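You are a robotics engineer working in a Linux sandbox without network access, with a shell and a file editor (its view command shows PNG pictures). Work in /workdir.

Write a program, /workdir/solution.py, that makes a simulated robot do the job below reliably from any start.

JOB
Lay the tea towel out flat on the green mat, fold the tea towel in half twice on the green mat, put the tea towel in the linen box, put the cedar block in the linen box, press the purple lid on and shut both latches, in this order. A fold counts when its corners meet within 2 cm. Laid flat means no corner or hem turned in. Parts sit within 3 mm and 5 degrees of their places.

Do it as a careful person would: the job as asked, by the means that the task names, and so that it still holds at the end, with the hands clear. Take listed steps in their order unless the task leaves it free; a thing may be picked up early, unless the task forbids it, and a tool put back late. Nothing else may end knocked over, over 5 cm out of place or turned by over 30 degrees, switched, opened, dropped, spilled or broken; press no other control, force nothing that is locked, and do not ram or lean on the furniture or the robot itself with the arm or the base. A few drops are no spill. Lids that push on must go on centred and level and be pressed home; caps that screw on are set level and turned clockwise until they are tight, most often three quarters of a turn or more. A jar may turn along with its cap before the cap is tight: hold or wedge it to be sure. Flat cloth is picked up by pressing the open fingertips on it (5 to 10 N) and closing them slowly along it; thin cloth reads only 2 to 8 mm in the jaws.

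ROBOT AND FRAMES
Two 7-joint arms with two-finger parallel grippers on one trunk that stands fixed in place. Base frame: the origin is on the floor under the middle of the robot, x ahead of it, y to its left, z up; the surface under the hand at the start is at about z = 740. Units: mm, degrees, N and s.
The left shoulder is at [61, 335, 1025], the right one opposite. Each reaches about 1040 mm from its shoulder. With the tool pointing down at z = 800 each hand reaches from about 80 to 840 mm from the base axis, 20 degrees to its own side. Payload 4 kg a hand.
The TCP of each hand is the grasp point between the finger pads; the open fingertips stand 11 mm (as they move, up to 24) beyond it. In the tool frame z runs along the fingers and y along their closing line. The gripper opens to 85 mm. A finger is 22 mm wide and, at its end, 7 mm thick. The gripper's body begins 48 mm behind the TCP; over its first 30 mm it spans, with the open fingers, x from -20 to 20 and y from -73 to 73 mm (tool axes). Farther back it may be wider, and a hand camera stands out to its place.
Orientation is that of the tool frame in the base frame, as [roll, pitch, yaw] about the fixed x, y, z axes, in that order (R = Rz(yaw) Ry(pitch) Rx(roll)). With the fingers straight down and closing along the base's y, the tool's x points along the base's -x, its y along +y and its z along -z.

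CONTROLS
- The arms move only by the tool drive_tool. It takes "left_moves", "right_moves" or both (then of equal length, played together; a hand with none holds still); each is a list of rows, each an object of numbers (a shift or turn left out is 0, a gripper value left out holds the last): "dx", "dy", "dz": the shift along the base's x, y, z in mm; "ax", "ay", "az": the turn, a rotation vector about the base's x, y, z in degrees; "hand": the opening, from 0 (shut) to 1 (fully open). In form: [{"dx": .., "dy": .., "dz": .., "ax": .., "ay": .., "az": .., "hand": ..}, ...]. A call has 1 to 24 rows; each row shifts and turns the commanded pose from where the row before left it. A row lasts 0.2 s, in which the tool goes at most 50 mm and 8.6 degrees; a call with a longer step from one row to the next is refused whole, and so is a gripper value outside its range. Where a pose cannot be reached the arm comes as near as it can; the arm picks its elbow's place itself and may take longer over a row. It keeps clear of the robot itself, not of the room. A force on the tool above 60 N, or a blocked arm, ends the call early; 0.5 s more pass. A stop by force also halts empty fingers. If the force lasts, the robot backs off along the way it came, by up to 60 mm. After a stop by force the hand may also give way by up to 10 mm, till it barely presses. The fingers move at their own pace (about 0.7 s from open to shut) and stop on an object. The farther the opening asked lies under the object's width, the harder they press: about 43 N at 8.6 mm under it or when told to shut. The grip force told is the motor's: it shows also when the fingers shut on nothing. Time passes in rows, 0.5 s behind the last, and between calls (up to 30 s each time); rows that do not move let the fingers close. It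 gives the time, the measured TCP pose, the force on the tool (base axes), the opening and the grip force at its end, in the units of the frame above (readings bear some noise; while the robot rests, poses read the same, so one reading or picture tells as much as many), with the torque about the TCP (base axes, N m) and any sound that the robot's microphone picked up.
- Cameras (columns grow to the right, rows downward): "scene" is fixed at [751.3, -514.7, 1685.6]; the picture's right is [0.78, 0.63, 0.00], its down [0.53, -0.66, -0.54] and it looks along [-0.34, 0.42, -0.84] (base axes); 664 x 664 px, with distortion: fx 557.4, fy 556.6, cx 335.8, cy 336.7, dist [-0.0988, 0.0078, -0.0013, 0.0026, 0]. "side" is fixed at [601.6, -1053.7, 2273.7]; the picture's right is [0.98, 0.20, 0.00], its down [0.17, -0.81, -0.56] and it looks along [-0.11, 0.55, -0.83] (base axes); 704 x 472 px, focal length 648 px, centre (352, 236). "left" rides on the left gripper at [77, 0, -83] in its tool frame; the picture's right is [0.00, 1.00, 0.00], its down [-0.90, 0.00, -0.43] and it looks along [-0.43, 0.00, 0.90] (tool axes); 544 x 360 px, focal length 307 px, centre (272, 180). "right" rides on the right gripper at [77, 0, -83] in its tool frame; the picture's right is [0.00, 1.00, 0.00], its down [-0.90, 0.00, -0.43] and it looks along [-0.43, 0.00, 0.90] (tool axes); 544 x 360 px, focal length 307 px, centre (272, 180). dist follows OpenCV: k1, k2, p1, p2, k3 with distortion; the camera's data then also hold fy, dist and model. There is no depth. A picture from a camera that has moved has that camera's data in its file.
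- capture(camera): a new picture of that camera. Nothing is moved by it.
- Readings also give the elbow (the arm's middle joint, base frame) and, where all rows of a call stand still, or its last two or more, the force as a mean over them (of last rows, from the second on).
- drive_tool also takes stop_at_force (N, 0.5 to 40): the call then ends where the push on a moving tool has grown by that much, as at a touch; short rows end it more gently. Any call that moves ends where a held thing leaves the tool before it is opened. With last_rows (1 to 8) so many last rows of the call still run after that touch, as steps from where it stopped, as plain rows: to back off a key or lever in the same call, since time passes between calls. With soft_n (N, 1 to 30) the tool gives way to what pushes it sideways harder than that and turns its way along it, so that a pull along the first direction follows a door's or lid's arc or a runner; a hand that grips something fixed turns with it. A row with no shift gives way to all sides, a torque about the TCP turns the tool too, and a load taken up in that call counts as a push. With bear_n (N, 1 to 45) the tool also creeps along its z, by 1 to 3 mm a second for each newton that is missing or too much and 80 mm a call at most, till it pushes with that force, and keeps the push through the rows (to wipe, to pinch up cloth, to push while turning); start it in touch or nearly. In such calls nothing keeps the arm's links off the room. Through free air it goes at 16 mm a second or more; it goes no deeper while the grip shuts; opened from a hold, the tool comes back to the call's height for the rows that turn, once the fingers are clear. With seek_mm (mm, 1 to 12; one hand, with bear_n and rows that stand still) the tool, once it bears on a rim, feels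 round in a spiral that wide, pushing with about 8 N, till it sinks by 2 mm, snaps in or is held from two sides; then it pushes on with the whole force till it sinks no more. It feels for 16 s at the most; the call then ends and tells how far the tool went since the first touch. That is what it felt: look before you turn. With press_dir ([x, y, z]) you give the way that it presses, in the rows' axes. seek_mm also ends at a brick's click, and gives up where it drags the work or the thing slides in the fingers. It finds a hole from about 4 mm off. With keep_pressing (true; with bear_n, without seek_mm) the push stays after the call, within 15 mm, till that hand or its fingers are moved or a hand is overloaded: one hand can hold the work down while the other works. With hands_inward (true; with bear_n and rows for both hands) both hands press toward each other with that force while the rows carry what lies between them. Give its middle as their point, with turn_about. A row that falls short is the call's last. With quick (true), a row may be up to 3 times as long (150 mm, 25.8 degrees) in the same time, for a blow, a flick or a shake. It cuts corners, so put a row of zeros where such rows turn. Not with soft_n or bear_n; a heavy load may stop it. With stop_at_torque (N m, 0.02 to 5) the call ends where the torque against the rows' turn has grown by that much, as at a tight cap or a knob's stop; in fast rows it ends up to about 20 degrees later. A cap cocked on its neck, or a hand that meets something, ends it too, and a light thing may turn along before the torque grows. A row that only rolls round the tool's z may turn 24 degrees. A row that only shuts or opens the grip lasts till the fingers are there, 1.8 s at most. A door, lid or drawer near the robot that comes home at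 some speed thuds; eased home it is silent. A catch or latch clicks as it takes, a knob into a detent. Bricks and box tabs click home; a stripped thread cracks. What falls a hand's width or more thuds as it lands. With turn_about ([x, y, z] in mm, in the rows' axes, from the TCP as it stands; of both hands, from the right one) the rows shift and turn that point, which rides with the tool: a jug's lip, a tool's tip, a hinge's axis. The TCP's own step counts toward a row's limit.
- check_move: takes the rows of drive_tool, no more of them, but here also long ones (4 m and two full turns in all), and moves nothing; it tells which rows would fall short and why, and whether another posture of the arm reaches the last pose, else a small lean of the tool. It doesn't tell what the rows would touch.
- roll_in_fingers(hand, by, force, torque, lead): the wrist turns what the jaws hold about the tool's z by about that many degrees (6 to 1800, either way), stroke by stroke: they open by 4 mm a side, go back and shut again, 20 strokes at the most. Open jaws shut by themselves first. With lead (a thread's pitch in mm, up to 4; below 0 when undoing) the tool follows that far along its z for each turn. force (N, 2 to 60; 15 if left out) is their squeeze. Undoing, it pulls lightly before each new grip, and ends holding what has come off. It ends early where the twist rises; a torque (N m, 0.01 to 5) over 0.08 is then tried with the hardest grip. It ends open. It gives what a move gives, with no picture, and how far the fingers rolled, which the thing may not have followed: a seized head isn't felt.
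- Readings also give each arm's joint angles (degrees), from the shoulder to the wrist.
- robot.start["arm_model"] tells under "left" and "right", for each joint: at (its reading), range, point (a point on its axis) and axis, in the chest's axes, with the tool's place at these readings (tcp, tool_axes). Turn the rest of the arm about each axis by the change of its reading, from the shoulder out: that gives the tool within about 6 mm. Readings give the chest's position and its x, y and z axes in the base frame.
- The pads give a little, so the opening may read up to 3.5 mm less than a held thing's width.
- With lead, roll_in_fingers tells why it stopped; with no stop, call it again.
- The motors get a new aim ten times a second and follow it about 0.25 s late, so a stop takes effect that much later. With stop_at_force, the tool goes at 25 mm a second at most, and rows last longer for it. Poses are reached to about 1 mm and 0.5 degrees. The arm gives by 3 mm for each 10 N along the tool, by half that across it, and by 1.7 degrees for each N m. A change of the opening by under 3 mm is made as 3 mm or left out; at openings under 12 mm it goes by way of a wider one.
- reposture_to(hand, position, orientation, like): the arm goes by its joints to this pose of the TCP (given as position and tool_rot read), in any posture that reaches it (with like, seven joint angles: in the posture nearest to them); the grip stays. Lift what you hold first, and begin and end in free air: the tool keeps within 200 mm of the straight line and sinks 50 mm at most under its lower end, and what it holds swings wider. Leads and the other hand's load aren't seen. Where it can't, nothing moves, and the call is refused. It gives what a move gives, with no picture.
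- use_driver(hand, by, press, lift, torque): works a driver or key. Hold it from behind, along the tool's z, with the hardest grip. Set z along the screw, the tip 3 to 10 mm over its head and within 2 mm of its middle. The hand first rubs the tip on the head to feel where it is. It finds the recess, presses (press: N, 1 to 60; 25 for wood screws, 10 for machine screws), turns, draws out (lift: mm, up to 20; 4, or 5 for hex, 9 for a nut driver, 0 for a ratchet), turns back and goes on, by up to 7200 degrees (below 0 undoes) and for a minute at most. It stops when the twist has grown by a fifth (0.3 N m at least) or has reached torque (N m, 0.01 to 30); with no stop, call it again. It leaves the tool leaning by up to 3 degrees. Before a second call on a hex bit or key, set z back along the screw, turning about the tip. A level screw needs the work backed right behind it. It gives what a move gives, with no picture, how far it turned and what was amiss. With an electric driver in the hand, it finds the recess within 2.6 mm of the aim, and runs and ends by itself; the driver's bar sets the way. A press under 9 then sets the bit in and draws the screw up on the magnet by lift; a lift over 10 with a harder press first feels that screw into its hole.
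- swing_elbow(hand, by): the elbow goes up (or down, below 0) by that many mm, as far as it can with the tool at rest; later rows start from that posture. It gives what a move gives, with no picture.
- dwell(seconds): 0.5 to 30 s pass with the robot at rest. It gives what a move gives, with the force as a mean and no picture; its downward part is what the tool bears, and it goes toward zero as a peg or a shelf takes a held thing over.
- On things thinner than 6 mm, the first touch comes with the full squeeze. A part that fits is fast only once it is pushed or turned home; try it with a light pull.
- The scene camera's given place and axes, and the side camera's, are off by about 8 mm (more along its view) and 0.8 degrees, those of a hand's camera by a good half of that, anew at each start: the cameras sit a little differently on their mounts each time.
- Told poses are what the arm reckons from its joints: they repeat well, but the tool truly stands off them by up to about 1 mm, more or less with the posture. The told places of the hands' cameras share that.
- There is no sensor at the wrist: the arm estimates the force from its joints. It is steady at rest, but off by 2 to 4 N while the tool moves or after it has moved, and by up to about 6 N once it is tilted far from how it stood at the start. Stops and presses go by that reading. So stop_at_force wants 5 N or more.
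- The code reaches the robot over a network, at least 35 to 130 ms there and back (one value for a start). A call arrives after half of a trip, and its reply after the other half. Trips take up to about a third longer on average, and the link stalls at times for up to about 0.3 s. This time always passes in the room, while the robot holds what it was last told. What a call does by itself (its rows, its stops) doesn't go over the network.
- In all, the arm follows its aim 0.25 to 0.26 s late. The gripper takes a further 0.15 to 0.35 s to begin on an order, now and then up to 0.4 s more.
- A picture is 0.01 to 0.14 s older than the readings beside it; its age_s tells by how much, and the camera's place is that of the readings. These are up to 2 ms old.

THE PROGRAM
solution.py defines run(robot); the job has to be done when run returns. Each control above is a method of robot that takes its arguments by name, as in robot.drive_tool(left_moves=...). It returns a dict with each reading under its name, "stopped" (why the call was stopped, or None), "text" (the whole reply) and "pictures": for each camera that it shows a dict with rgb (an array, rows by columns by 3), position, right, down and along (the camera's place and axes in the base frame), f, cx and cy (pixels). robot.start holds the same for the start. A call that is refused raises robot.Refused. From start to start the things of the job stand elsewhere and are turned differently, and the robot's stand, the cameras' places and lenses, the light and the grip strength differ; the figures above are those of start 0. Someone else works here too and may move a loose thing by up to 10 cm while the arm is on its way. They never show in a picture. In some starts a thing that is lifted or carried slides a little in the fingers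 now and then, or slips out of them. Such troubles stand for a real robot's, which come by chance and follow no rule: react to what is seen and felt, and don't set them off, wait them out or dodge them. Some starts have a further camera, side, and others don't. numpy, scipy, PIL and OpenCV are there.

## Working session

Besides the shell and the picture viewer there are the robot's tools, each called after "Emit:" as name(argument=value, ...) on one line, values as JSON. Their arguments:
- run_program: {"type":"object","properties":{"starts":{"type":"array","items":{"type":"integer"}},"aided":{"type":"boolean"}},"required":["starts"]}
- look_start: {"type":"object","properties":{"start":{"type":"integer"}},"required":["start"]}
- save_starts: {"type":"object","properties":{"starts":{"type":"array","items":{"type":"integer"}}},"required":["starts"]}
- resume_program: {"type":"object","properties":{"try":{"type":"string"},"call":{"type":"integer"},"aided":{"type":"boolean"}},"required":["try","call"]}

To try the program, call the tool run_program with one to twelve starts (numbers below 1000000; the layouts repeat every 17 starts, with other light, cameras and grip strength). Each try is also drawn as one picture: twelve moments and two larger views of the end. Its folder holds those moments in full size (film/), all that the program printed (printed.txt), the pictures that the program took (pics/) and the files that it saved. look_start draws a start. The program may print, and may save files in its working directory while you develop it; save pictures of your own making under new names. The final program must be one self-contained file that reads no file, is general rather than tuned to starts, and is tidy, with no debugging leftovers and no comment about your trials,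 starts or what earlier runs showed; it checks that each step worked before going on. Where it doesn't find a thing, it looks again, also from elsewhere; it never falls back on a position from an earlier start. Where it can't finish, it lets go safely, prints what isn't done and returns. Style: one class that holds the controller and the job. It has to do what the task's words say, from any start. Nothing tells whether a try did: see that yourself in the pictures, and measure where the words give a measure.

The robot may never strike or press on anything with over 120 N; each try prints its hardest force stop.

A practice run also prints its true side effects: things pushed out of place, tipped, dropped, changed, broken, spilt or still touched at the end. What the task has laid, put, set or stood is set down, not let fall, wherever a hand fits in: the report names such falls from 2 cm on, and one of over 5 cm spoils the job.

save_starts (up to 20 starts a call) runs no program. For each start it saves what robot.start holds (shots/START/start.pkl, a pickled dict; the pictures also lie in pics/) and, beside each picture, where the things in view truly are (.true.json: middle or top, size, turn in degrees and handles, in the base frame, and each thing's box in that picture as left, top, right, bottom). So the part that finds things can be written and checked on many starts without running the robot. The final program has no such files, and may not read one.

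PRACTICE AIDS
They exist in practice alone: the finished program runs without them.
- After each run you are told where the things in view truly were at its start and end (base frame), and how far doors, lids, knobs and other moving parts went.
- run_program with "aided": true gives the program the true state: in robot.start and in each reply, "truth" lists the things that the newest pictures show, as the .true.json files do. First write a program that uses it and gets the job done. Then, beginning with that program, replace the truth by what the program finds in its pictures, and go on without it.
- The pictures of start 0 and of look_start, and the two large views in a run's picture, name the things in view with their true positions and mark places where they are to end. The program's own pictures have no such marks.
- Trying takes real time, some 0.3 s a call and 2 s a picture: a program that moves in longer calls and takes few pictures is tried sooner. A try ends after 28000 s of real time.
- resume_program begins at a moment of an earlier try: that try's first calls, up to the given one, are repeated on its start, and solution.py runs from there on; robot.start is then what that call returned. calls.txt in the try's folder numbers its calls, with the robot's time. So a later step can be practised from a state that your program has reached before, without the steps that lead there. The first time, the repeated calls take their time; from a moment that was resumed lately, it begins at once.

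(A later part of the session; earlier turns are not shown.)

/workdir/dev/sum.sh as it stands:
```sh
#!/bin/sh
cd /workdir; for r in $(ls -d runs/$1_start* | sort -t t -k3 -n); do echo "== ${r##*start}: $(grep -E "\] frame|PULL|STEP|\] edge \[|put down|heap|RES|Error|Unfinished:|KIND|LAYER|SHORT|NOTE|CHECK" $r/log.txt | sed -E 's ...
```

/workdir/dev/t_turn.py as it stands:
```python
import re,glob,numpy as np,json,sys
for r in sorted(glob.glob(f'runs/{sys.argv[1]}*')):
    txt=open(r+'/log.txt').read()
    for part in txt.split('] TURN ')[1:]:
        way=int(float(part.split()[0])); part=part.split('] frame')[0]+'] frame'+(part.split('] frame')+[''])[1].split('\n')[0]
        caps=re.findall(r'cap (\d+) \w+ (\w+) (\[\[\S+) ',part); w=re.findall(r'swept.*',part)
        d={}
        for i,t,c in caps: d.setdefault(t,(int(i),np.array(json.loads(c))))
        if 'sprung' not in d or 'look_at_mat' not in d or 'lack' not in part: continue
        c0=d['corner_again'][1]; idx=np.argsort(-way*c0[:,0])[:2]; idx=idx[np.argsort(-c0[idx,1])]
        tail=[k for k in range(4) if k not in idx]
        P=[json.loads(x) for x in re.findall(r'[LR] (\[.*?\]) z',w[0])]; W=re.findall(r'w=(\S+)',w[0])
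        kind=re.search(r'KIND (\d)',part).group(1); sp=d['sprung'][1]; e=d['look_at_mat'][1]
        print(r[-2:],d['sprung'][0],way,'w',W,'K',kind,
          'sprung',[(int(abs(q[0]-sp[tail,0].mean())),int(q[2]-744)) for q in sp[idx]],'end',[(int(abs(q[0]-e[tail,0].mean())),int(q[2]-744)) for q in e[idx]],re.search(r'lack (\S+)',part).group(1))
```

Emit:
run_program(starts=[59,60,61,62,63,64,65,66,67,69], aided=true)

```text
start 59: the program ran to its end; ended at 421 s after 202 calls; force stops 0; side effects: none; picture: runs/055_start59/film.png
truly, at the start (base frame, mm): tea towel middle [728.0, -6.0, 761.0], its own corners [[729.0, 116.0, 741.0], [679.0, -24.0, 741.0], [741.0, -135.0, 741.0], [809.0, 41.0, 741.0]], 24% lying open; green mat top [440.0, -20.0, 743.0], turned -90.0 degrees; linen box top [475.0, -368.0, 744.0], turned -180.0 degrees; cedar block middle [841.0, 236.0, 749.0], turned 114.0 degrees; linen box lid middle [440.0, 338.0, 749.0], turned -180.0 degrees; linen box middle [475.0, -368.0, 775.0], turned -180.0 degrees; linen box left latch middle [639.0, -368.0, 784.0], turned to 118.0 degrees (shut 0.0, open 120.0); linen box right latch middle [312.0, -368.0, 784.0], turned to 118.0 degrees (shut 0.0, open 120.0); tennis ball middle [744.0, -257.0, 778.0], turned 91.0 degrees; ball dish middle [744.0, -257.0, 755.0], turned -89.0 degrees
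truly, at the end (base frame, mm): tea towel middle [415.0, -24.0, 750.0], its own corners [[477.0, 106.0, 752.0], [372.0, -214.0, 745.0], [567.0, -95.0, 744.0], [334.0, 167.0, 744.0]], 51% lying open; green mat top [440.0, -20.0, 743.0], turned -90.0 degrees; linen box top [475.0, -368.0, 744.0], turned -180.0 degrees; cedar block middle [841.0, 236.0, 749.0], turned 114.0 degrees; linen box lid middle [440.0, 338.0, 749.0], turned -180.0 degrees; linen box right latch middle [312.0, -368.0, 784.0], turned to 118.0 degrees (shut 0.0, open 120.0); linen box middle [475.0, -368.0, 775.0], turned -180.0 degrees; linen box left latch middle [639.0, -368.0, 784.0], turned to 118.0 degrees (shut 0.0, open 120.0)
truly, parts that move: linen box left latch turns from 0 (shut) to 120 (open) degrees: 118 at the start, 118 to 118 on the way, 118 at the end; linen box right latch turns from 0 (shut) to 120 (open) degrees: 118 at the start, 118 to 118 on the way, 118 at the end

start 60: the program ran to its end; ended at 432 s after 217 calls; force stops 0; side effects: none; picture: runs/055_start60/film.png
truly, at the start (base frame, mm): tea towel middle [688.0, -49.0, 761.0], its own corners [[744.0, 52.0, 742.0], [634.0, -41.0, 741.0], [675.0, -171.0, 741.0], [787.0, -7.0, 741.0]], 25% lying open; green mat top [390.0, -20.0, 743.0], turned -90.0 degrees; linen box top [425.0, -368.0, 744.0], turned -180.0 degrees; cedar block middle [697.0, 321.0, 749.0], turned -44.0 degrees; linen box lid middle [390.0, 338.0, 749.0], turned -180.0 degrees; linen box middle [425.0, -368.0, 775.0], turned -180.0 degrees; linen box left latch middle [589.0, -368.0, 784.0], turned to 118.0 degrees (shut 0.0, open 120.0); linen box right latch middle [262.0, -368.0, 784.0], turned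 to 118.0 degrees (shut 0.0, open 120.0); tennis ball middle [664.0, -299.0, 778.0], turned 114.0 degrees; ball dish middle [664.0, -299.0, 755.0], turned -66.0 degrees
truly, at the end (base frame, mm): tea towel middle [449.0, -371.0, 754.0], its own corners [[376.0, -441.0, 750.0], [368.0, -383.0, 744.0], [368.0, -448.0, 758.0], [356.0, -430.0, 749.0]], 25% lying open; green mat top [390.0, -20.0, 743.0], turned -90.0 degrees; linen box top [429.0, -368.0, 744.0], turned 180.0 degrees; cedar block middle [697.0, 321.0, 749.0], turned -44.0 degrees; linen box lid middle [390.0, 338.0, 749.0], turned -180.0 degrees; linen box middle [429.0, -368.0, 775.0], turned 180.0 degrees; linen box right latch middle [265.0, -367.0, 784.0], turned to 118.1 degrees (shut 0.0, open 120.0); linen box left latch middle [592.0, -368.0, 784.0], turned to 118.1 degrees (shut 0.0, open 120.0); pawn middle [395.0, 727.0, 760.0], turned -83.0 degrees; die middle [452.0, 727.0, 751.0], turned -85.0 degrees; pawn middle [395.0, 783.0, 760.0], turned -97.0 degrees; dice shaker middle [515.0, 727.0, 760.0], turned -87.0 degrees; counter tub middle [452.0, 783.0, 757.0], turned -92.0 degrees; tennis ball middle [664.0, -299.0, 778.0], turned 114.0 degrees; ball dish middle [664.0, -299.0, 755.0], turned -66.0 degrees; counter tub middle [452.0, 839.0, 757.0], turned -93.0 degrees
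truly, parts that move: linen box left latch turns from 0 (shut) to 120 (open) degrees: 118 at the start, 118 to 118.1 on the way, 118.1 at the end; linen box right latch turns from 0 (shut) to 120 (open) degrees: 118 at the start, 118 to 118.1 on the way, 118.1 at the end

start 61: the program ran to its end; ended at 469 s after 230 calls; force stops 0; side effects: none; picture: runs/055_start61/film.png
truly, at the start (base frame, mm): tea towel middle [670.0, -5.0, 764.0], its own corners [[673.0, 113.0, 741.0], [617.0, -30.0, 741.0], [665.0, -137.0, 741.0], [753.0, 62.0, 741.0]], 24% lying open; green mat top [390.0, -20.0, 743.0], turned -90.0 degrees; linen box top [425.0, -368.0, 744.0], turned 180.0 degrees; cedar block middle [642.0, 278.0, 749.0], turned 56.0 degrees; linen box lid middle [390.0, 338.0, 749.0], turned 180.0 degrees; linen box middle [425.0, -368.0, 775.0], turned 180.0 degrees; linen box left latch middle [588.0, -368.0, 784.0], turned to 118.0 degrees (shut 0.0, open 120.0); tennis ball middle [672.0, -289.0, 778.0], turned 64.0 degrees; ball dish middle [672.0, -289.0, 755.0], turned -116.0 degrees; linen box right latch middle [262.0, -368.0, 784.0], turned to 118.0 degrees (shut 0.0, open 120.0)
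truly, at the end (base frame, mm): tea towel middle [451.0, -375.0, 751.0], its own corners [[363.0, -447.0, 744.0], [370.0, -421.0, 744.0], [363.0, -448.0, 753.0], [359.0, -451.0, 748.0]], 25% lying open; green mat top [390.0, -20.0, 743.0], turned -90.0 degrees; linen box top [429.0, -368.0, 744.0], turned -180.0 degrees; cedar block middle [642.0, 278.0, 749.0], turned 56.0 degrees; linen box lid middle [390.0, 338.0, 749.0], turned 180.0 degrees; linen box middle [429.0, -368.0, 775.0], turned -180.0 degrees; linen box right latch middle [265.0, -368.0, 784.0], turned to 118.1 degrees (shut 0.0, open 120.0); linen box left latch middle [592.0, -368.0, 784.0], turned to 118.1 degrees (shut 0.0, open 120.0); pawn middle [395.0, 727.0, 760.0], turned -83.0 degrees; die middle [452.0, 727.0, 751.0], turned -85.0 degrees; pawn middle [395.0, 783.0, 760.0], turned -97.0 degrees; dice shaker middle [515.0, 727.0, 760.0], turned -87.0 degrees; counter tub middle [452.0, 783.0, 757.0], turned -92.0 degrees; tennis ball middle [672.0, -289.0, 778.0], turned 64.0 degrees; ball dish middle [672.0, -289.0, 755.0], turned -116.0 degrees; counter tub middle [452.0, 839.0, 757.0], turned -93.0 degrees
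truly, parts that move: linen box left latch turns from 0 (shut) to 120 (open) degrees: 118 at the start, 118 to 118.1 on the way, 118.1 at the end; linen box right latch turns from 0 (shut) to 120 (open) degrees: 118 at the start, 118 to 118.1 on the way, 118.1 at the end

start 62: the program ran to its end; ended at 423 s after 200 calls; force stops 0; side effects: none; picture: runs/055_start62/film.png
truly, at the start (base frame, mm): tea towel middle [798.0, 42.0, 761.0], its own corners [[824.0, 157.0, 742.0], [753.0, 31.0, 741.0], [829.0, -72.0, 741.0], [903.0, 104.0, 741.0]], 22% lying open; green mat top [490.0, 30.0, 743.0], turned -90.0 degrees; linen box top [525.0, -318.0, 744.0], turned -180.0 degrees; cedar block middle [710.0, 304.0, 749.0], turned -112.0 degrees; linen box lid middle [490.0, 388.0, 749.0], turned -180.0 degrees; linen box middle [525.0, -318.0, 775.0], turned -180.0 degrees; linen box right latch middle [362.0, -318.0, 784.0], turned to 118.0 degrees (shut 0.0, open 120.0); pawn middle [495.0, 777.0, 760.0], turned -83.0 degrees; linen box left latch middle [689.0, -318.0, 784.0], turned to 118.0 degrees (shut 0.0, open 120.0); pawn middle [495.0, 833.0, 760.0], turned -97.0 degrees; die middle [552.0, 777.0, 751.0], turned -85.0 degrees; counter tub middle [552.0, 833.0, 757.0], turned -92.0 degrees; dice shaker middle [615.0, 777.0, 760.0], turned -87.0 degrees; tennis ball middle [760.0, -161.0, 778.0], turned 82.0 degrees; counter tub middle [552.0, 889.0, 757.0], turned -93.0 degrees; ball dish middle [760.0, -161.0, 755.0], turned -98.0 degrees
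truly, at the end (base frame, mm): tea towel middle [495.0, 15.0, 745.0], its own corners [[371.0, 224.0, 746.0], [354.0, -155.0, 747.0], [612.0, -196.0, 745.0], [647.0, 200.0, 744.0]], 98% lying open; green mat top [490.0, 30.0, 743.0], turned -90.0 degrees; linen box top [525.0, -318.0, 744.0], turned -180.0 degrees; cedar block middle [710.0, 304.0, 749.0], turned -112.0 degrees; linen box lid middle [490.0, 388.0, 749.0], turned -180.0 degrees; linen box right latch middle [362.0, -318.0, 784.0], turned to 118.0 degrees (shut 0.0, open 120.0); linen box middle [525.0, -318.0, 775.0], turned -180.0 degrees
truly, parts that move: linen box right latch turns from 0 (shut) to 120 (open) degrees: 118 at the start, 118 to 118 on the way, 118 at the end; linen box left latch turns from 0 (shut) to 120 (open) degrees: 118 at the start, 118 to 118 on the way, 118 at the end

start 63: the program ran to its end; ended at 426 s after 200 calls; force stops 0; side effects: none; picture: runs/055_start63/film.png
truly, at the start (base frame, mm): tea towel middle [658.0, 52.0, 763.0], its own corners [[638.0, 179.0, 742.0], [605.0, 30.0, 741.0], [683.0, -66.0, 741.0], [743.0, 110.0, 741.0]], 24% lying open; green mat top [390.0, 30.0, 743.0], turned -90.0 degrees; linen box top [425.0, -318.0, 744.0], turned 180.0 degrees; cedar block middle [586.0, 323.0, 749.0], turned -42.0 degrees; linen box lid middle [390.0, 388.0, 749.0], turned 180.0 degrees; linen box middle [425.0, -318.0, 775.0], turned 180.0 degrees; linen box left latch middle [588.0, -318.0, 784.0], turned to 118.0 degrees (shut 0.0, open 120.0); tennis ball middle [676.0, -208.0, 778.0], turned 59.0 degrees; linen box right latch middle [262.0, -318.0, 784.0], turned to 118.0 degrees (shut 0.0, open 120.0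); ball dish middle [676.0, -208.0, 755.0], turned -121.0 degrees
truly, at the end (base frame, mm): tea towel middle [448.0, -310.0, 749.0], its own corners [[346.0, -370.0, 746.0], [342.0, -346.0, 756.0], [352.0, -351.0, 744.0], [349.0, -367.0, 745.0]], 26% lying open; green mat top [390.0, 30.0, 743.0], turned -90.0 degrees; linen box top [428.0, -318.0, 744.0], turned 180.0 degrees; cedar block middle [586.0, 323.0, 749.0], turned -42.0 degrees; linen box lid middle [390.0, 388.0, 749.0], turned 180.0 degrees; linen box middle [428.0, -318.0, 775.0], turned 180.0 degrees; linen box right latch middle [265.0, -318.0, 784.0], turned to 118.1 degrees (shut 0.0, open 120.0); linen box left latch middle [592.0, -318.0, 784.0], turned to 118.1 degrees (shut 0.0, open 120.0); pawn middle [395.0, 777.0, 760.0], turned -83.0 degrees; die middle [452.0, 777.0, 751.0], turned -85.0 degrees; dice shaker middle [515.0, 777.0, 760.0], turned -87.0 degrees; pawn middle [395.0, 833.0, 760.0], turned -97.0 degrees; counter tub middle [452.0, 833.0, 757.0], turned -92.0 degrees; tennis ball middle [676.0, -208.0, 778.0], turned 59.0 degrees; ball dish middle [676.0, -208.0, 755.0], turned -121.0 degrees; yellow t-shirt middle [725.0, -584.0, 776.0], its own corners (two of the hem, then the upper outer ends) [[655.0, -586.0, 745.0], [713.0, -584.0, 745.0], [752.0, -681.0, 745.0], [664.0, -506.0, 750.0]], the middle of its top edge [831.0, -600.0, 746.0], 21% lying open
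truly, parts that move: linen box left latch turns from 0 (shut) to 120 (open) degrees: 118 at the start, 118 to 118.1 on the way, 118.1 at the end; linen box right latch turns from 0 (shut) to 120 (open) degrees: 118 at the start, 118 to 118.1 on the way, 118.1 at the end

start 64: the program ran to its end; ended at 358 s after 176 calls; force stops 0; side effects: none; picture: runs/055_start64/film.png
truly, at the start (base frame, mm): tea towel middle [646.0, -45.0, 760.0], its own corners [[657.0, 72.0, 742.0], [591.0, -55.0, 741.0], [674.0, -171.0, 741.0], [701.0, 29.0, 741.0]], 25% lying open; green mat top [390.0, -20.0, 743.0], turned -90.0 degrees; linen box top [425.0, -368.0, 744.0], turned -180.0 degrees; cedar block middle [726.0, 128.0, 749.0], turned -56.0 degrees; linen box lid middle [390.0, 338.0, 749.0], turned -180.0 degrees; linen box middle [425.0, -368.0, 775.0], turned -180.0 degrees; linen box left latch middle [589.0, -368.0, 784.0], turned to 118.0 degrees (shut 0.0, open 120.0); linen box right latch middle [262.0, -368.0, 784.0], turned to 118.0 degrees (shut 0.0, open 120.0); tennis ball middle [693.0, -222.0, 778.0], turned 79.0 degrees; ball dish middle [693.0, -222.0, 755.0], turned -101.0 degrees
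truly, at the end (base frame, mm): tea towel middle [449.0, -361.0, 749.0], its own corners [[347.0, -423.0, 746.0], [350.0, -407.0, 754.0], [354.0, -407.0, 744.0], [358.0, -418.0, 747.0]], 26% lying open; green mat top [390.0, -20.0, 743.0], turned -90.0 degrees; linen box top [428.0, -368.0, 744.0], turned -180.0 degrees; cedar block middle [726.0, 128.0, 749.0], turned -56.0 degrees; linen box lid middle [390.0, 338.0, 749.0], turned -180.0 degrees; linen box middle [428.0, -368.0, 775.0], turned -180.0 degrees; linen box right latch middle [265.0, -369.0, 784.0], turned to 118.1 degrees (shut 0.0, open 120.0); linen box left latch middle [592.0, -367.0, 784.0], turned to 118.1 degrees (shut 0.0, open 120.0); pawn middle [395.0, 727.0, 760.0], turned -83.0 degrees; die middle [452.0, 727.0, 751.0], turned -85.0 degrees; pawn middle [395.0, 783.0, 760.0], turned -97.0 degrees; dice shaker middle [515.0, 727.0, 760.0], turned -87.0 degrees; counter tub middle [452.0, 783.0, 757.0], turned -92.0 degrees; counter tub middle [452.0, 839.0, 757.0], turned -93.0 degrees; card pack middle [512.0, 815.0, 761.0], turned -94.0 degrees; yellow t-shirt middle [725.0, -634.0, 776.0], its own corners (two of the hem, then the upper outer ends) [[656.0, -636.0, 745.0], [713.0, -634.0, 745.0], [753.0, -731.0, 745.0], [665.0, -556.0, 750.0]], the middle of its top edge [832.0, -649.0, 746.0], 21% lying open
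truly, parts that move: linen box left latch turns from 0 (shut) to 120 (open) degrees: 118 at the start, 118 to 118.1 on the way, 118.1 at the end; linen box right latch turns from 0 (shut) to 120 (open) degrees: 118 at the start, 118 to 118.1 on the way, 118.1 at the end

start 65: the program ran to its end; ended at 429 s after 205 calls; force stops 0; side effects: none; picture: runs/055_start65/film.png
truly, at the start (base frame, mm): tea towel middle [794.0, -31.0, 763.0], its own corners [[759.0, 87.0, 741.0], [748.0, -57.0, 742.0], [829.0, -145.0, 741.0], [855.0, 42.0, 741.0]], 21% lying open; green mat top [490.0, -20.0, 743.0], turned -90.0 degrees; linen box top [525.0, -368.0, 744.0], turned -180.0 degrees; cedar block middle [682.0, 319.0, 749.0], turned 175.0 degrees; linen box lid middle [490.0, 338.0, 749.0], turned -180.0 degrees; linen box right latch middle [362.0, -368.0, 784.0], turned to 118.0 degrees (shut 0.0, open 120.0); linen box middle [525.0, -368.0, 775.0], turned -180.0 degrees; pawn middle [495.0, 727.0, 760.0], turned -83.0 degrees; pawn middle [495.0, 783.0, 760.0], turned -97.0 degrees; die middle [552.0, 727.0, 751.0], turned -85.0 degrees; linen box left latch middle [689.0, -368.0, 784.0], turned to 118.0 degrees (shut 0.0, open 120.0); counter tub middle [552.0, 783.0, 757.0], turned -92.0 degrees; dice shaker middle [615.0, 727.0, 760.0], turned -87.0 degrees
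truly, at the end (base frame, mm): tea towel middle [498.0, -19.0, 746.0], its own corners [[382.0, 179.0, 744.0], [379.0, -214.0, 744.0], [635.0, -218.0, 746.0], [632.0, 177.0, 744.0]], 95% lying open; green mat top [490.0, -20.0, 743.0], turned -90.0 degrees; linen box top [525.0, -368.0, 744.0], turned -180.0 degrees; cedar block middle [682.0, 319.0, 749.0], turned 175.0 degrees; linen box lid middle [490.0, 338.0, 749.0], turned -180.0 degrees; linen box right latch middle [362.0, -368.0, 784.0], turned to 118.0 degrees (shut 0.0, open 120.0); linen box middle [525.0, -368.0, 775.0], turned -180.0 degrees
truly, parts that move: linen box right latch turns from 0 (shut) to 120 (open) degrees: 118 at the start, 118 to 118 on the way, 118 at the end; linen box left latch turns from 0 (shut) to 120 (open) degrees: 118 at the start, 118 to 118 on the way, 118 at the end

start 66: the program ran to its end; ended at 432 s after 191 calls; force stops 0; side effects: none; picture: runs/055_start66/film.png
truly, at the start (base frame, mm): tea towel middle [728.0, -29.0, 763.0], its own corners [[778.0, 82.0, 741.0], [676.0, -26.0, 741.0], [721.0, -145.0, 741.0], [842.0, -6.0, 741.0]], 25% lying open; green mat top [390.0, -20.0, 743.0], turned -90.0 degrees; linen box top [425.0, -368.0, 744.0], turned -180.0 degrees; cedar block middle [693.0, 212.0, 749.0], turned -49.0 degrees; linen box lid middle [390.0, 338.0, 749.0], turned -180.0 degrees; linen box middle [425.0, -368.0, 775.0], turned -180.0 degrees; linen box right latch middle [262.0, -368.0, 784.0], turned to 118.0 degrees (shut 0.0, open 120.0); linen box left latch middle [589.0, -368.0, 784.0], turned to 118.0 degrees (shut 0.0, open 120.0); tennis ball middle [685.0, -281.0, 778.0], turned 82.0 degrees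; ball dish middle [685.0, -281.0, 755.0], turned -98.0 degrees
truly, at the end (base frame, mm): tea towel middle [398.0, 40.0, 760.0], its own corners [[386.0, -11.0, 748.0], [377.0, 161.0, 756.0], [313.0, -33.0, 782.0], [309.0, -28.0, 744.0]], 23% lying open; green mat top [390.0, -20.0, 743.0], turned -90.0 degrees; linen box top [425.0, -368.0, 744.0], turned -180.0 degrees; cedar block middle [693.0, 212.0, 749.0], turned -49.0 degrees; linen box lid middle [390.0, 338.0, 749.0], turned -180.0 degrees; linen box middle [425.0, -368.0, 775.0], turned -180.0 degrees; linen box right latch middle [262.0, -368.0, 784.0], turned to 118.0 degrees (shut 0.0, open 120.0); linen box left latch middle [589.0, -368.0, 784.0], turned to 118.0 degrees (shut 0.0, open 120.0); yellow t-shirt middle [725.0, -634.0, 776.0], its own corners (two of the hem, then the upper outer ends) [[656.0, -636.0, 745.0], [713.0, -634.0, 745.0], [753.0, -731.0, 745.0], [665.0, -556.0, 750.0]], the middle of its top edge [832.0, -649.0, 746.0], 21% lying open
truly, parts that move: linen box right latch turns from 0 (shut) to 120 (open) degrees: 118 at the start, 118 to 118 on the way, 118 at the end; linen box left latch turns from 0 (shut) to 120 (open) degrees: 118 at the start, 118 to 118 on the way, 118 at the end

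start 67: the program ran to its end; ended at 347 s after 170 calls; force stops 0; side effects: none; picture: runs/055_start67/film.png
truly, at the start (base frame, mm): tea towel middle [701.0, 42.0, 760.0], its own corners [[709.0, 161.0, 741.0], [646.0, 36.0, 741.0], [686.0, -75.0, 741.0], [786.0, 116.0, 741.0]], 26% lying open; green mat top [440.0, 30.0, 743.0], turned -90.0 degrees; linen box top [475.0, -318.0, 744.0], turned -180.0 degrees; cedar block middle [792.0, 166.0, 749.0], turned -175.0 degrees; linen box lid middle [440.0, 388.0, 749.0], turned -180.0 degrees; linen box middle [475.0, -318.0, 775.0], turned -180.0 degrees; linen box left latch middle [639.0, -318.0, 784.0], turned to 118.0 degrees (shut 0.0, open 120.0); tennis ball middle [690.0, -232.0, 778.0], turned 100.0 degrees; linen box right latch middle [312.0, -318.0, 784.0], turned to 118.0 degrees (shut 0.0, open 120.0); ball dish middle [690.0, -232.0, 755.0], turned -80.0 degrees; pawn middle [445.0, 777.0, 760.0], turned -83.0 degrees; die middle [502.0, 777.0, 751.0], turned -85.0 degrees; pawn middle [445.0, 833.0, 760.0], turned -97.0 degrees
truly, at the end (base frame, mm): tea towel middle [500.0, -316.0, 750.0], its own corners [[402.0, -383.0, 752.0], [407.0, -342.0, 754.0], [408.0, -374.0, 744.0], [403.0, -376.0, 747.0]], 25% lying open; green mat top [440.0, 30.0, 743.0], turned -90.0 degrees; linen box top [478.0, -318.0, 744.0], turned 180.0 degrees; cedar block middle [792.0, 166.0, 749.0], turned -175.0 degrees; linen box lid middle [440.0, 388.0, 749.0], turned -180.0 degrees; linen box middle [478.0, -318.0, 775.0], turned 180.0 degrees; linen box right latch middle [314.0, -317.0, 784.0], turned to 118.1 degrees (shut 0.0, open 120.0); linen box left latch middle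 [641.0, -318.0, 784.0], turned to 118.1 degrees (shut 0.0, open 120.0); tennis ball middle [690.0, -232.0, 778.0], turned 100.0 degrees; pawn middle [445.0, 777.0, 760.0], turned -83.0 degrees; ball dish middle [690.0, -232.0, 755.0], turned -80.0 degrees; die middle [502.0, 777.0, 751.0], turned -85.0 degrees; pawn middle [445.0, 833.0, 760.0], turned -97.0 degrees; dice shaker middle [565.0, 777.0, 760.0], turned -87.0 degrees; counter tub middle [502.0, 833.0, 757.0], turned -92.0 degrees; yellow t-shirt middle [775.0, -584.0, 776.0], its own corners (two of the hem, then the upper outer ends) [[706.0, -586.0, 745.0], [763.0, -584.0, 745.0], [803.0, -681.0, 745.0], [714.0, -505.0, 750.0]], the middle of its top edge [882.0, -599.0, 746.0], 21% lying open
truly, parts that move: linen box left latch turns from 0 (shut) to 120 (open) degrees: 118 at the start, 118 to 118.1 on the way, 118.1 at the end; linen box right latch turns from 0 (shut) to 120 (open) degrees: 118 at the start, 118 to 118.1 on the way, 118.1 at the end

start 69: the program ran to its end; ended at 428 s after 205 calls; force stops 0; side effects: none; picture: runs/055_start69/film.png
truly, at the start (base frame, mm): tea towel middle [680.0, -32.0, 763.0], its own corners [[689.0, 81.0, 742.0], [627.0, -49.0, 741.0], [682.0, -138.0, 741.0], [767.0, 14.0, 742.0]], 20% lying open; green mat top [440.0, 30.0, 743.0], turned -90.0 degrees; linen box top [475.0, -318.0, 744.0], turned -180.0 degrees; cedar block middle [641.0, 254.0, 749.0], turned -107.0 degrees; linen box lid middle [440.0, 388.0, 749.0], turned -180.0 degrees; linen box middle [475.0, -318.0, 775.0], turned -180.0 degrees; linen box left latch middle [639.0, -318.0, 784.0], turned to 118.0 degrees (shut 0.0, open 120.0);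 linen box right latch middle [312.0, -318.0, 784.0], turned to 118.0 degrees (shut 0.0, open 120.0); tennis ball middle [700.0, -206.0, 778.0], turned 95.0 degrees; ball dish middle [700.0, -206.0, 755.0], turned -85.0 degrees
truly, at the end (base frame, mm): tea towel middle [432.0, 38.0, 745.0], its own corners [[545.0, 251.0, 745.0], [582.0, -139.0, 744.0], [310.0, -169.0, 748.0], [314.0, 224.0, 745.0]], 95% lying open; green mat top [440.0, 30.0, 743.0], turned -90.0 degrees; linen box top [467.0, -332.0, 744.0], turned 178.0 degrees; cedar block middle [641.0, 254.0, 749.0], turned -107.0 degrees; linen box lid middle [440.0, 388.0, 749.0], turned -180.0 degrees; linen box right latch middle [304.0, -327.0, 784.0], turned to 120.0 degrees (shut 0.0, open 120.0); linen box middle [467.0, -332.0, 775.0], turned 178.0 degrees; linen box left latch middle [630.0, -337.0, 784.0], turned to 120.0 degrees (shut 0.0, open 120.0)
truly, parts that move: linen box left latch turns from 0 (shut) to 120 (open) degrees: 118 at the start, 118 to 120 on the way, 120 at the end; linen box right latch turns from 0 (shut) to 120 (open) degrees: 118 at the start, 118 to 120 on the way, 120 at the end
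```

```bash
cd /workdir; dev/sum.sh 055 620; python3 dev/t_turn.py 055
```

```text
== 59: 0 slip 7|14 heap|112 put down ['left']|120 E|175 E|220 E|286 E|332 E|377 E|<run_path>.Unfinished: the tea towel is not laid flat|
== 60: 0 slip 7|16 heap|d29 l59 s81|NOTE stopped in row 7 (right hand):|K2|d9 l44 s93|K0|d3 l33 s95|K1|d6 l28 s96|K2|d1 l10 s102|P|d1 l7 s103|300 FLAT|340 F1 True|RES1 [1,7,271,278,278]|382 F2 True|RES2 [1,0,7,6,7]|430 IN True|RES3 [58,21,22,65,65]|
== 61: 0 slip 0|16 heap|102 put down ['left']|d16 l39 s89|K1|d3 l14 s100|P|d3 l15 s102|K2|d4 l6 s102|342 FLAT|387 F1 True|RES1 [5,7,273,272,277]|421 F2 True|RES2 [4,9,5,4,9]|466 IN True|RES3 [26,5,5,27,32]|
== 62: 0 slip 0|27 heap|d39 l35 s89|K2|d55 l63 s85|K0|d9 l26 s97|K1|d10 l23 s94|K2|d3 l14 s99|P|d3 l8 s101|K0|d7 l17 s99|K1|<run_path>.Unfinished: the tea towel is not laid flat|
== 63: 0 slip 7|15 heap|d38 l41 s93|K0|d2 l36 s94|K1|d6 l16 s97|P|d3 l22 s100|K2|d1 l2 s102|290 FLAT|339 F1 True|RES1 [3,10,271,278,281]|374 F2 True|RES2 [17,2,5,14,17]|422 IN True|RES3 [24,16,4,11,24]|
== 64: 0 slip 0|17 heap|d68 l43 s84|K1|d15 l33 s88|K2|d6 l11 s100|P|d3 l4 s101|241 FLAT|275 F1 True|RES1 [4,1,270,275,275]|310 F2 True|RES2 [7,2,10,7,10]|355 IN True|RES3 [16,11,12,4,17]|
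== 65: 0 slip 0|27 heap|d55 l34 s90|K1|d7 l14 s99|K2|d3 l13 s99|P|d7 l5 s102|K0|d8 l23 s99|K1|d9 l22 s98|K2|d2 l17 s101|P|d2 l12 s102|K0|<run_path>.Unfinished: the tea towel is not laid flat|
== 66: 0 slip 0|16 heap|70 put down ['left']|212 E|270 E|319 E|NOTE stopped in row 13 (left hand):|352 put down ['right']|416 put down ['left']|<run_path>.Unfinished: the tea towel is not laid flat|
== 67: 0 slip 7|28 heap|d39 l23 s94|K2|d1 l7 s102|P|d2 l5 s102|224 FLAT|267 F1 True|RES1 [2,9,268,275,277]|298 F2 True|RES2 [36,6,2,38,38]|344 IN True|RES3 [41,5,7,32,41]|
== 69: 0 slip 7|17 heap|91 put down ['left']|100 E|d49 l30 s90|K2|d3 l75 s87|K0|d3 l32 s95|K1|d3 l14 s101|P|d0 l25 s100|K2|d5 l15 s102|P|d5 l27 s100|K0|d8 l30 s99|K1|<run_path>.Unfinished: the tea towel is not laid flat|
60 18 1 w ['2.9', '1.9'] K 2 sprung [(201, 2), (196, 7)] end [(230, 18), (197, 13)] 44.4
60 22 1 w ['2.9', '4.3'] K 0 sprung [(230, 0), (239, 0)] end [(230, 0), (239, 0)] 33.0
60 26 -1 w ['3.1', '2.4'] K 1 sprung [(256, 0), (245, 1)] end [(256, 0), (245, 1)] 28.9
60 30 1 w ['3.1', '2.9'] K 2 sprung [(225, 3), (236, 2)] end [(267, 16), (257, 18)] 10.0
61 23 1 w ['2.5', '3.6'] K 1 sprung [(246, 0), (264, 1)] end [(246, 0), (264, 1)] 14.6
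61 28 -1 w ['3.2', '2.5'] K 2 sprung [(251, 23), (261, 12)] end [(270, 8), (265, 4)] 6.4
62 18 1 w ['7.0', '3.5'] K 2 sprung [(215, 1), (199, 13)] end [(241, 21), (241, 3)] 63.1
62 22 1 w ['3.5', '11.3'] K 0 sprung [(245, 0), (259, 0)] end [(245, 0), (259, 0)] 26.7
62 26 -1 w ['2.7', '2.7'] K 1 sprung [(257, 8), (264, 7)] end [(257, 8), (264, 7)] 23.6
62 30 1 w ['2.7', '11.3'] K 2 sprung [(266, 17), (242, 11)] end [(271, 14), (262, 8)] 14.4
62 35 1 w ['3.9', '2.3'] K 0 sprung [(248, 0), (269, 0)] end [(248, 0), (269, 0)] 17.5
63 18 1 w ['4.0', '2.8'] K 0 sprung [(248, 0), (232, 1)] end [(248, 0), (232, 1)] 36.7
63 22 -1 w ['3.6', '3.2'] K 1 sprung [(266, 0), (262, 0)] end [(266, 0), (262, 0)] 16.0
63 27 1 w ['2.4', '4.4'] K 2 sprung [(267, 17), (269, 8)] end [(272, 13), (270, 7)] 2.4
64 18 1 w ['3.1', '3.1'] K 1 sprung [(243, 0), (238, 1)] end [(243, 0), (238, 1)] 33.4
64 22 -1 w ['3.1', '2.8'] K 2 sprung [(270, 7), (269, 6)] end [(271, 6), (272, 3)] 11.0
65 18 1 w ['5.6', '2.8'] K 1 sprung [(256, 0), (272, 2)] end [(256, 0), (272, 2)] 14.9
65 22 -1 w ['5.2', '2.4'] K 2 sprung [(215, 5), (217, 5)] end [(265, 15), (253, 13)] 13.8
65 27 -1 w ['6.8', '2.8'] K 0 sprung [(245, 10), (261, 0)] end [(245, 10), (261, 0)] 23.0
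65 31 1 w ['5.6', '3.2'] K 1 sprung [(255, 2), (254, 0)] end [(255, 2), (254, 0)] 22.1
65 35 -1 w ['4.0', '2.4'] K 2 sprung [(257, 0), (277, 9)] end [(254, 0), (280, 5)] 17.9
67 18 1 w ['2.8', '3.2'] K 2 sprung [(223, 2), (216, 2)] end [(253, 15), (281, 13)] 7.4
69 20 1 w ['1.9', '3.4'] K 2 sprung [(202, 18), (233, 20)] end [(177, 2), (249, 18)] 75.4
69 24 1 w ['2.7', '2.7'] K 0 sprung [(243, 0), (242, 0)] end [(243, 0), (242, 0)] 32.4
69 28 -1 w ['2.3', '3.4'] K 1 sprung [(259, 3), (267, 16)] end [(259, 3), (267, 16)] 14.7
69 33 1 w ['6.5', '2.7'] K 2 sprung [(225, 6), (214, 2)] end [(268, 16), (263, 13)] 15.6
69 38 1 w ['1.9', '2.7'] K 0 sprung [(266, 1), (270, 0)] end [(266, 1), (270, 0)] 30.3
```

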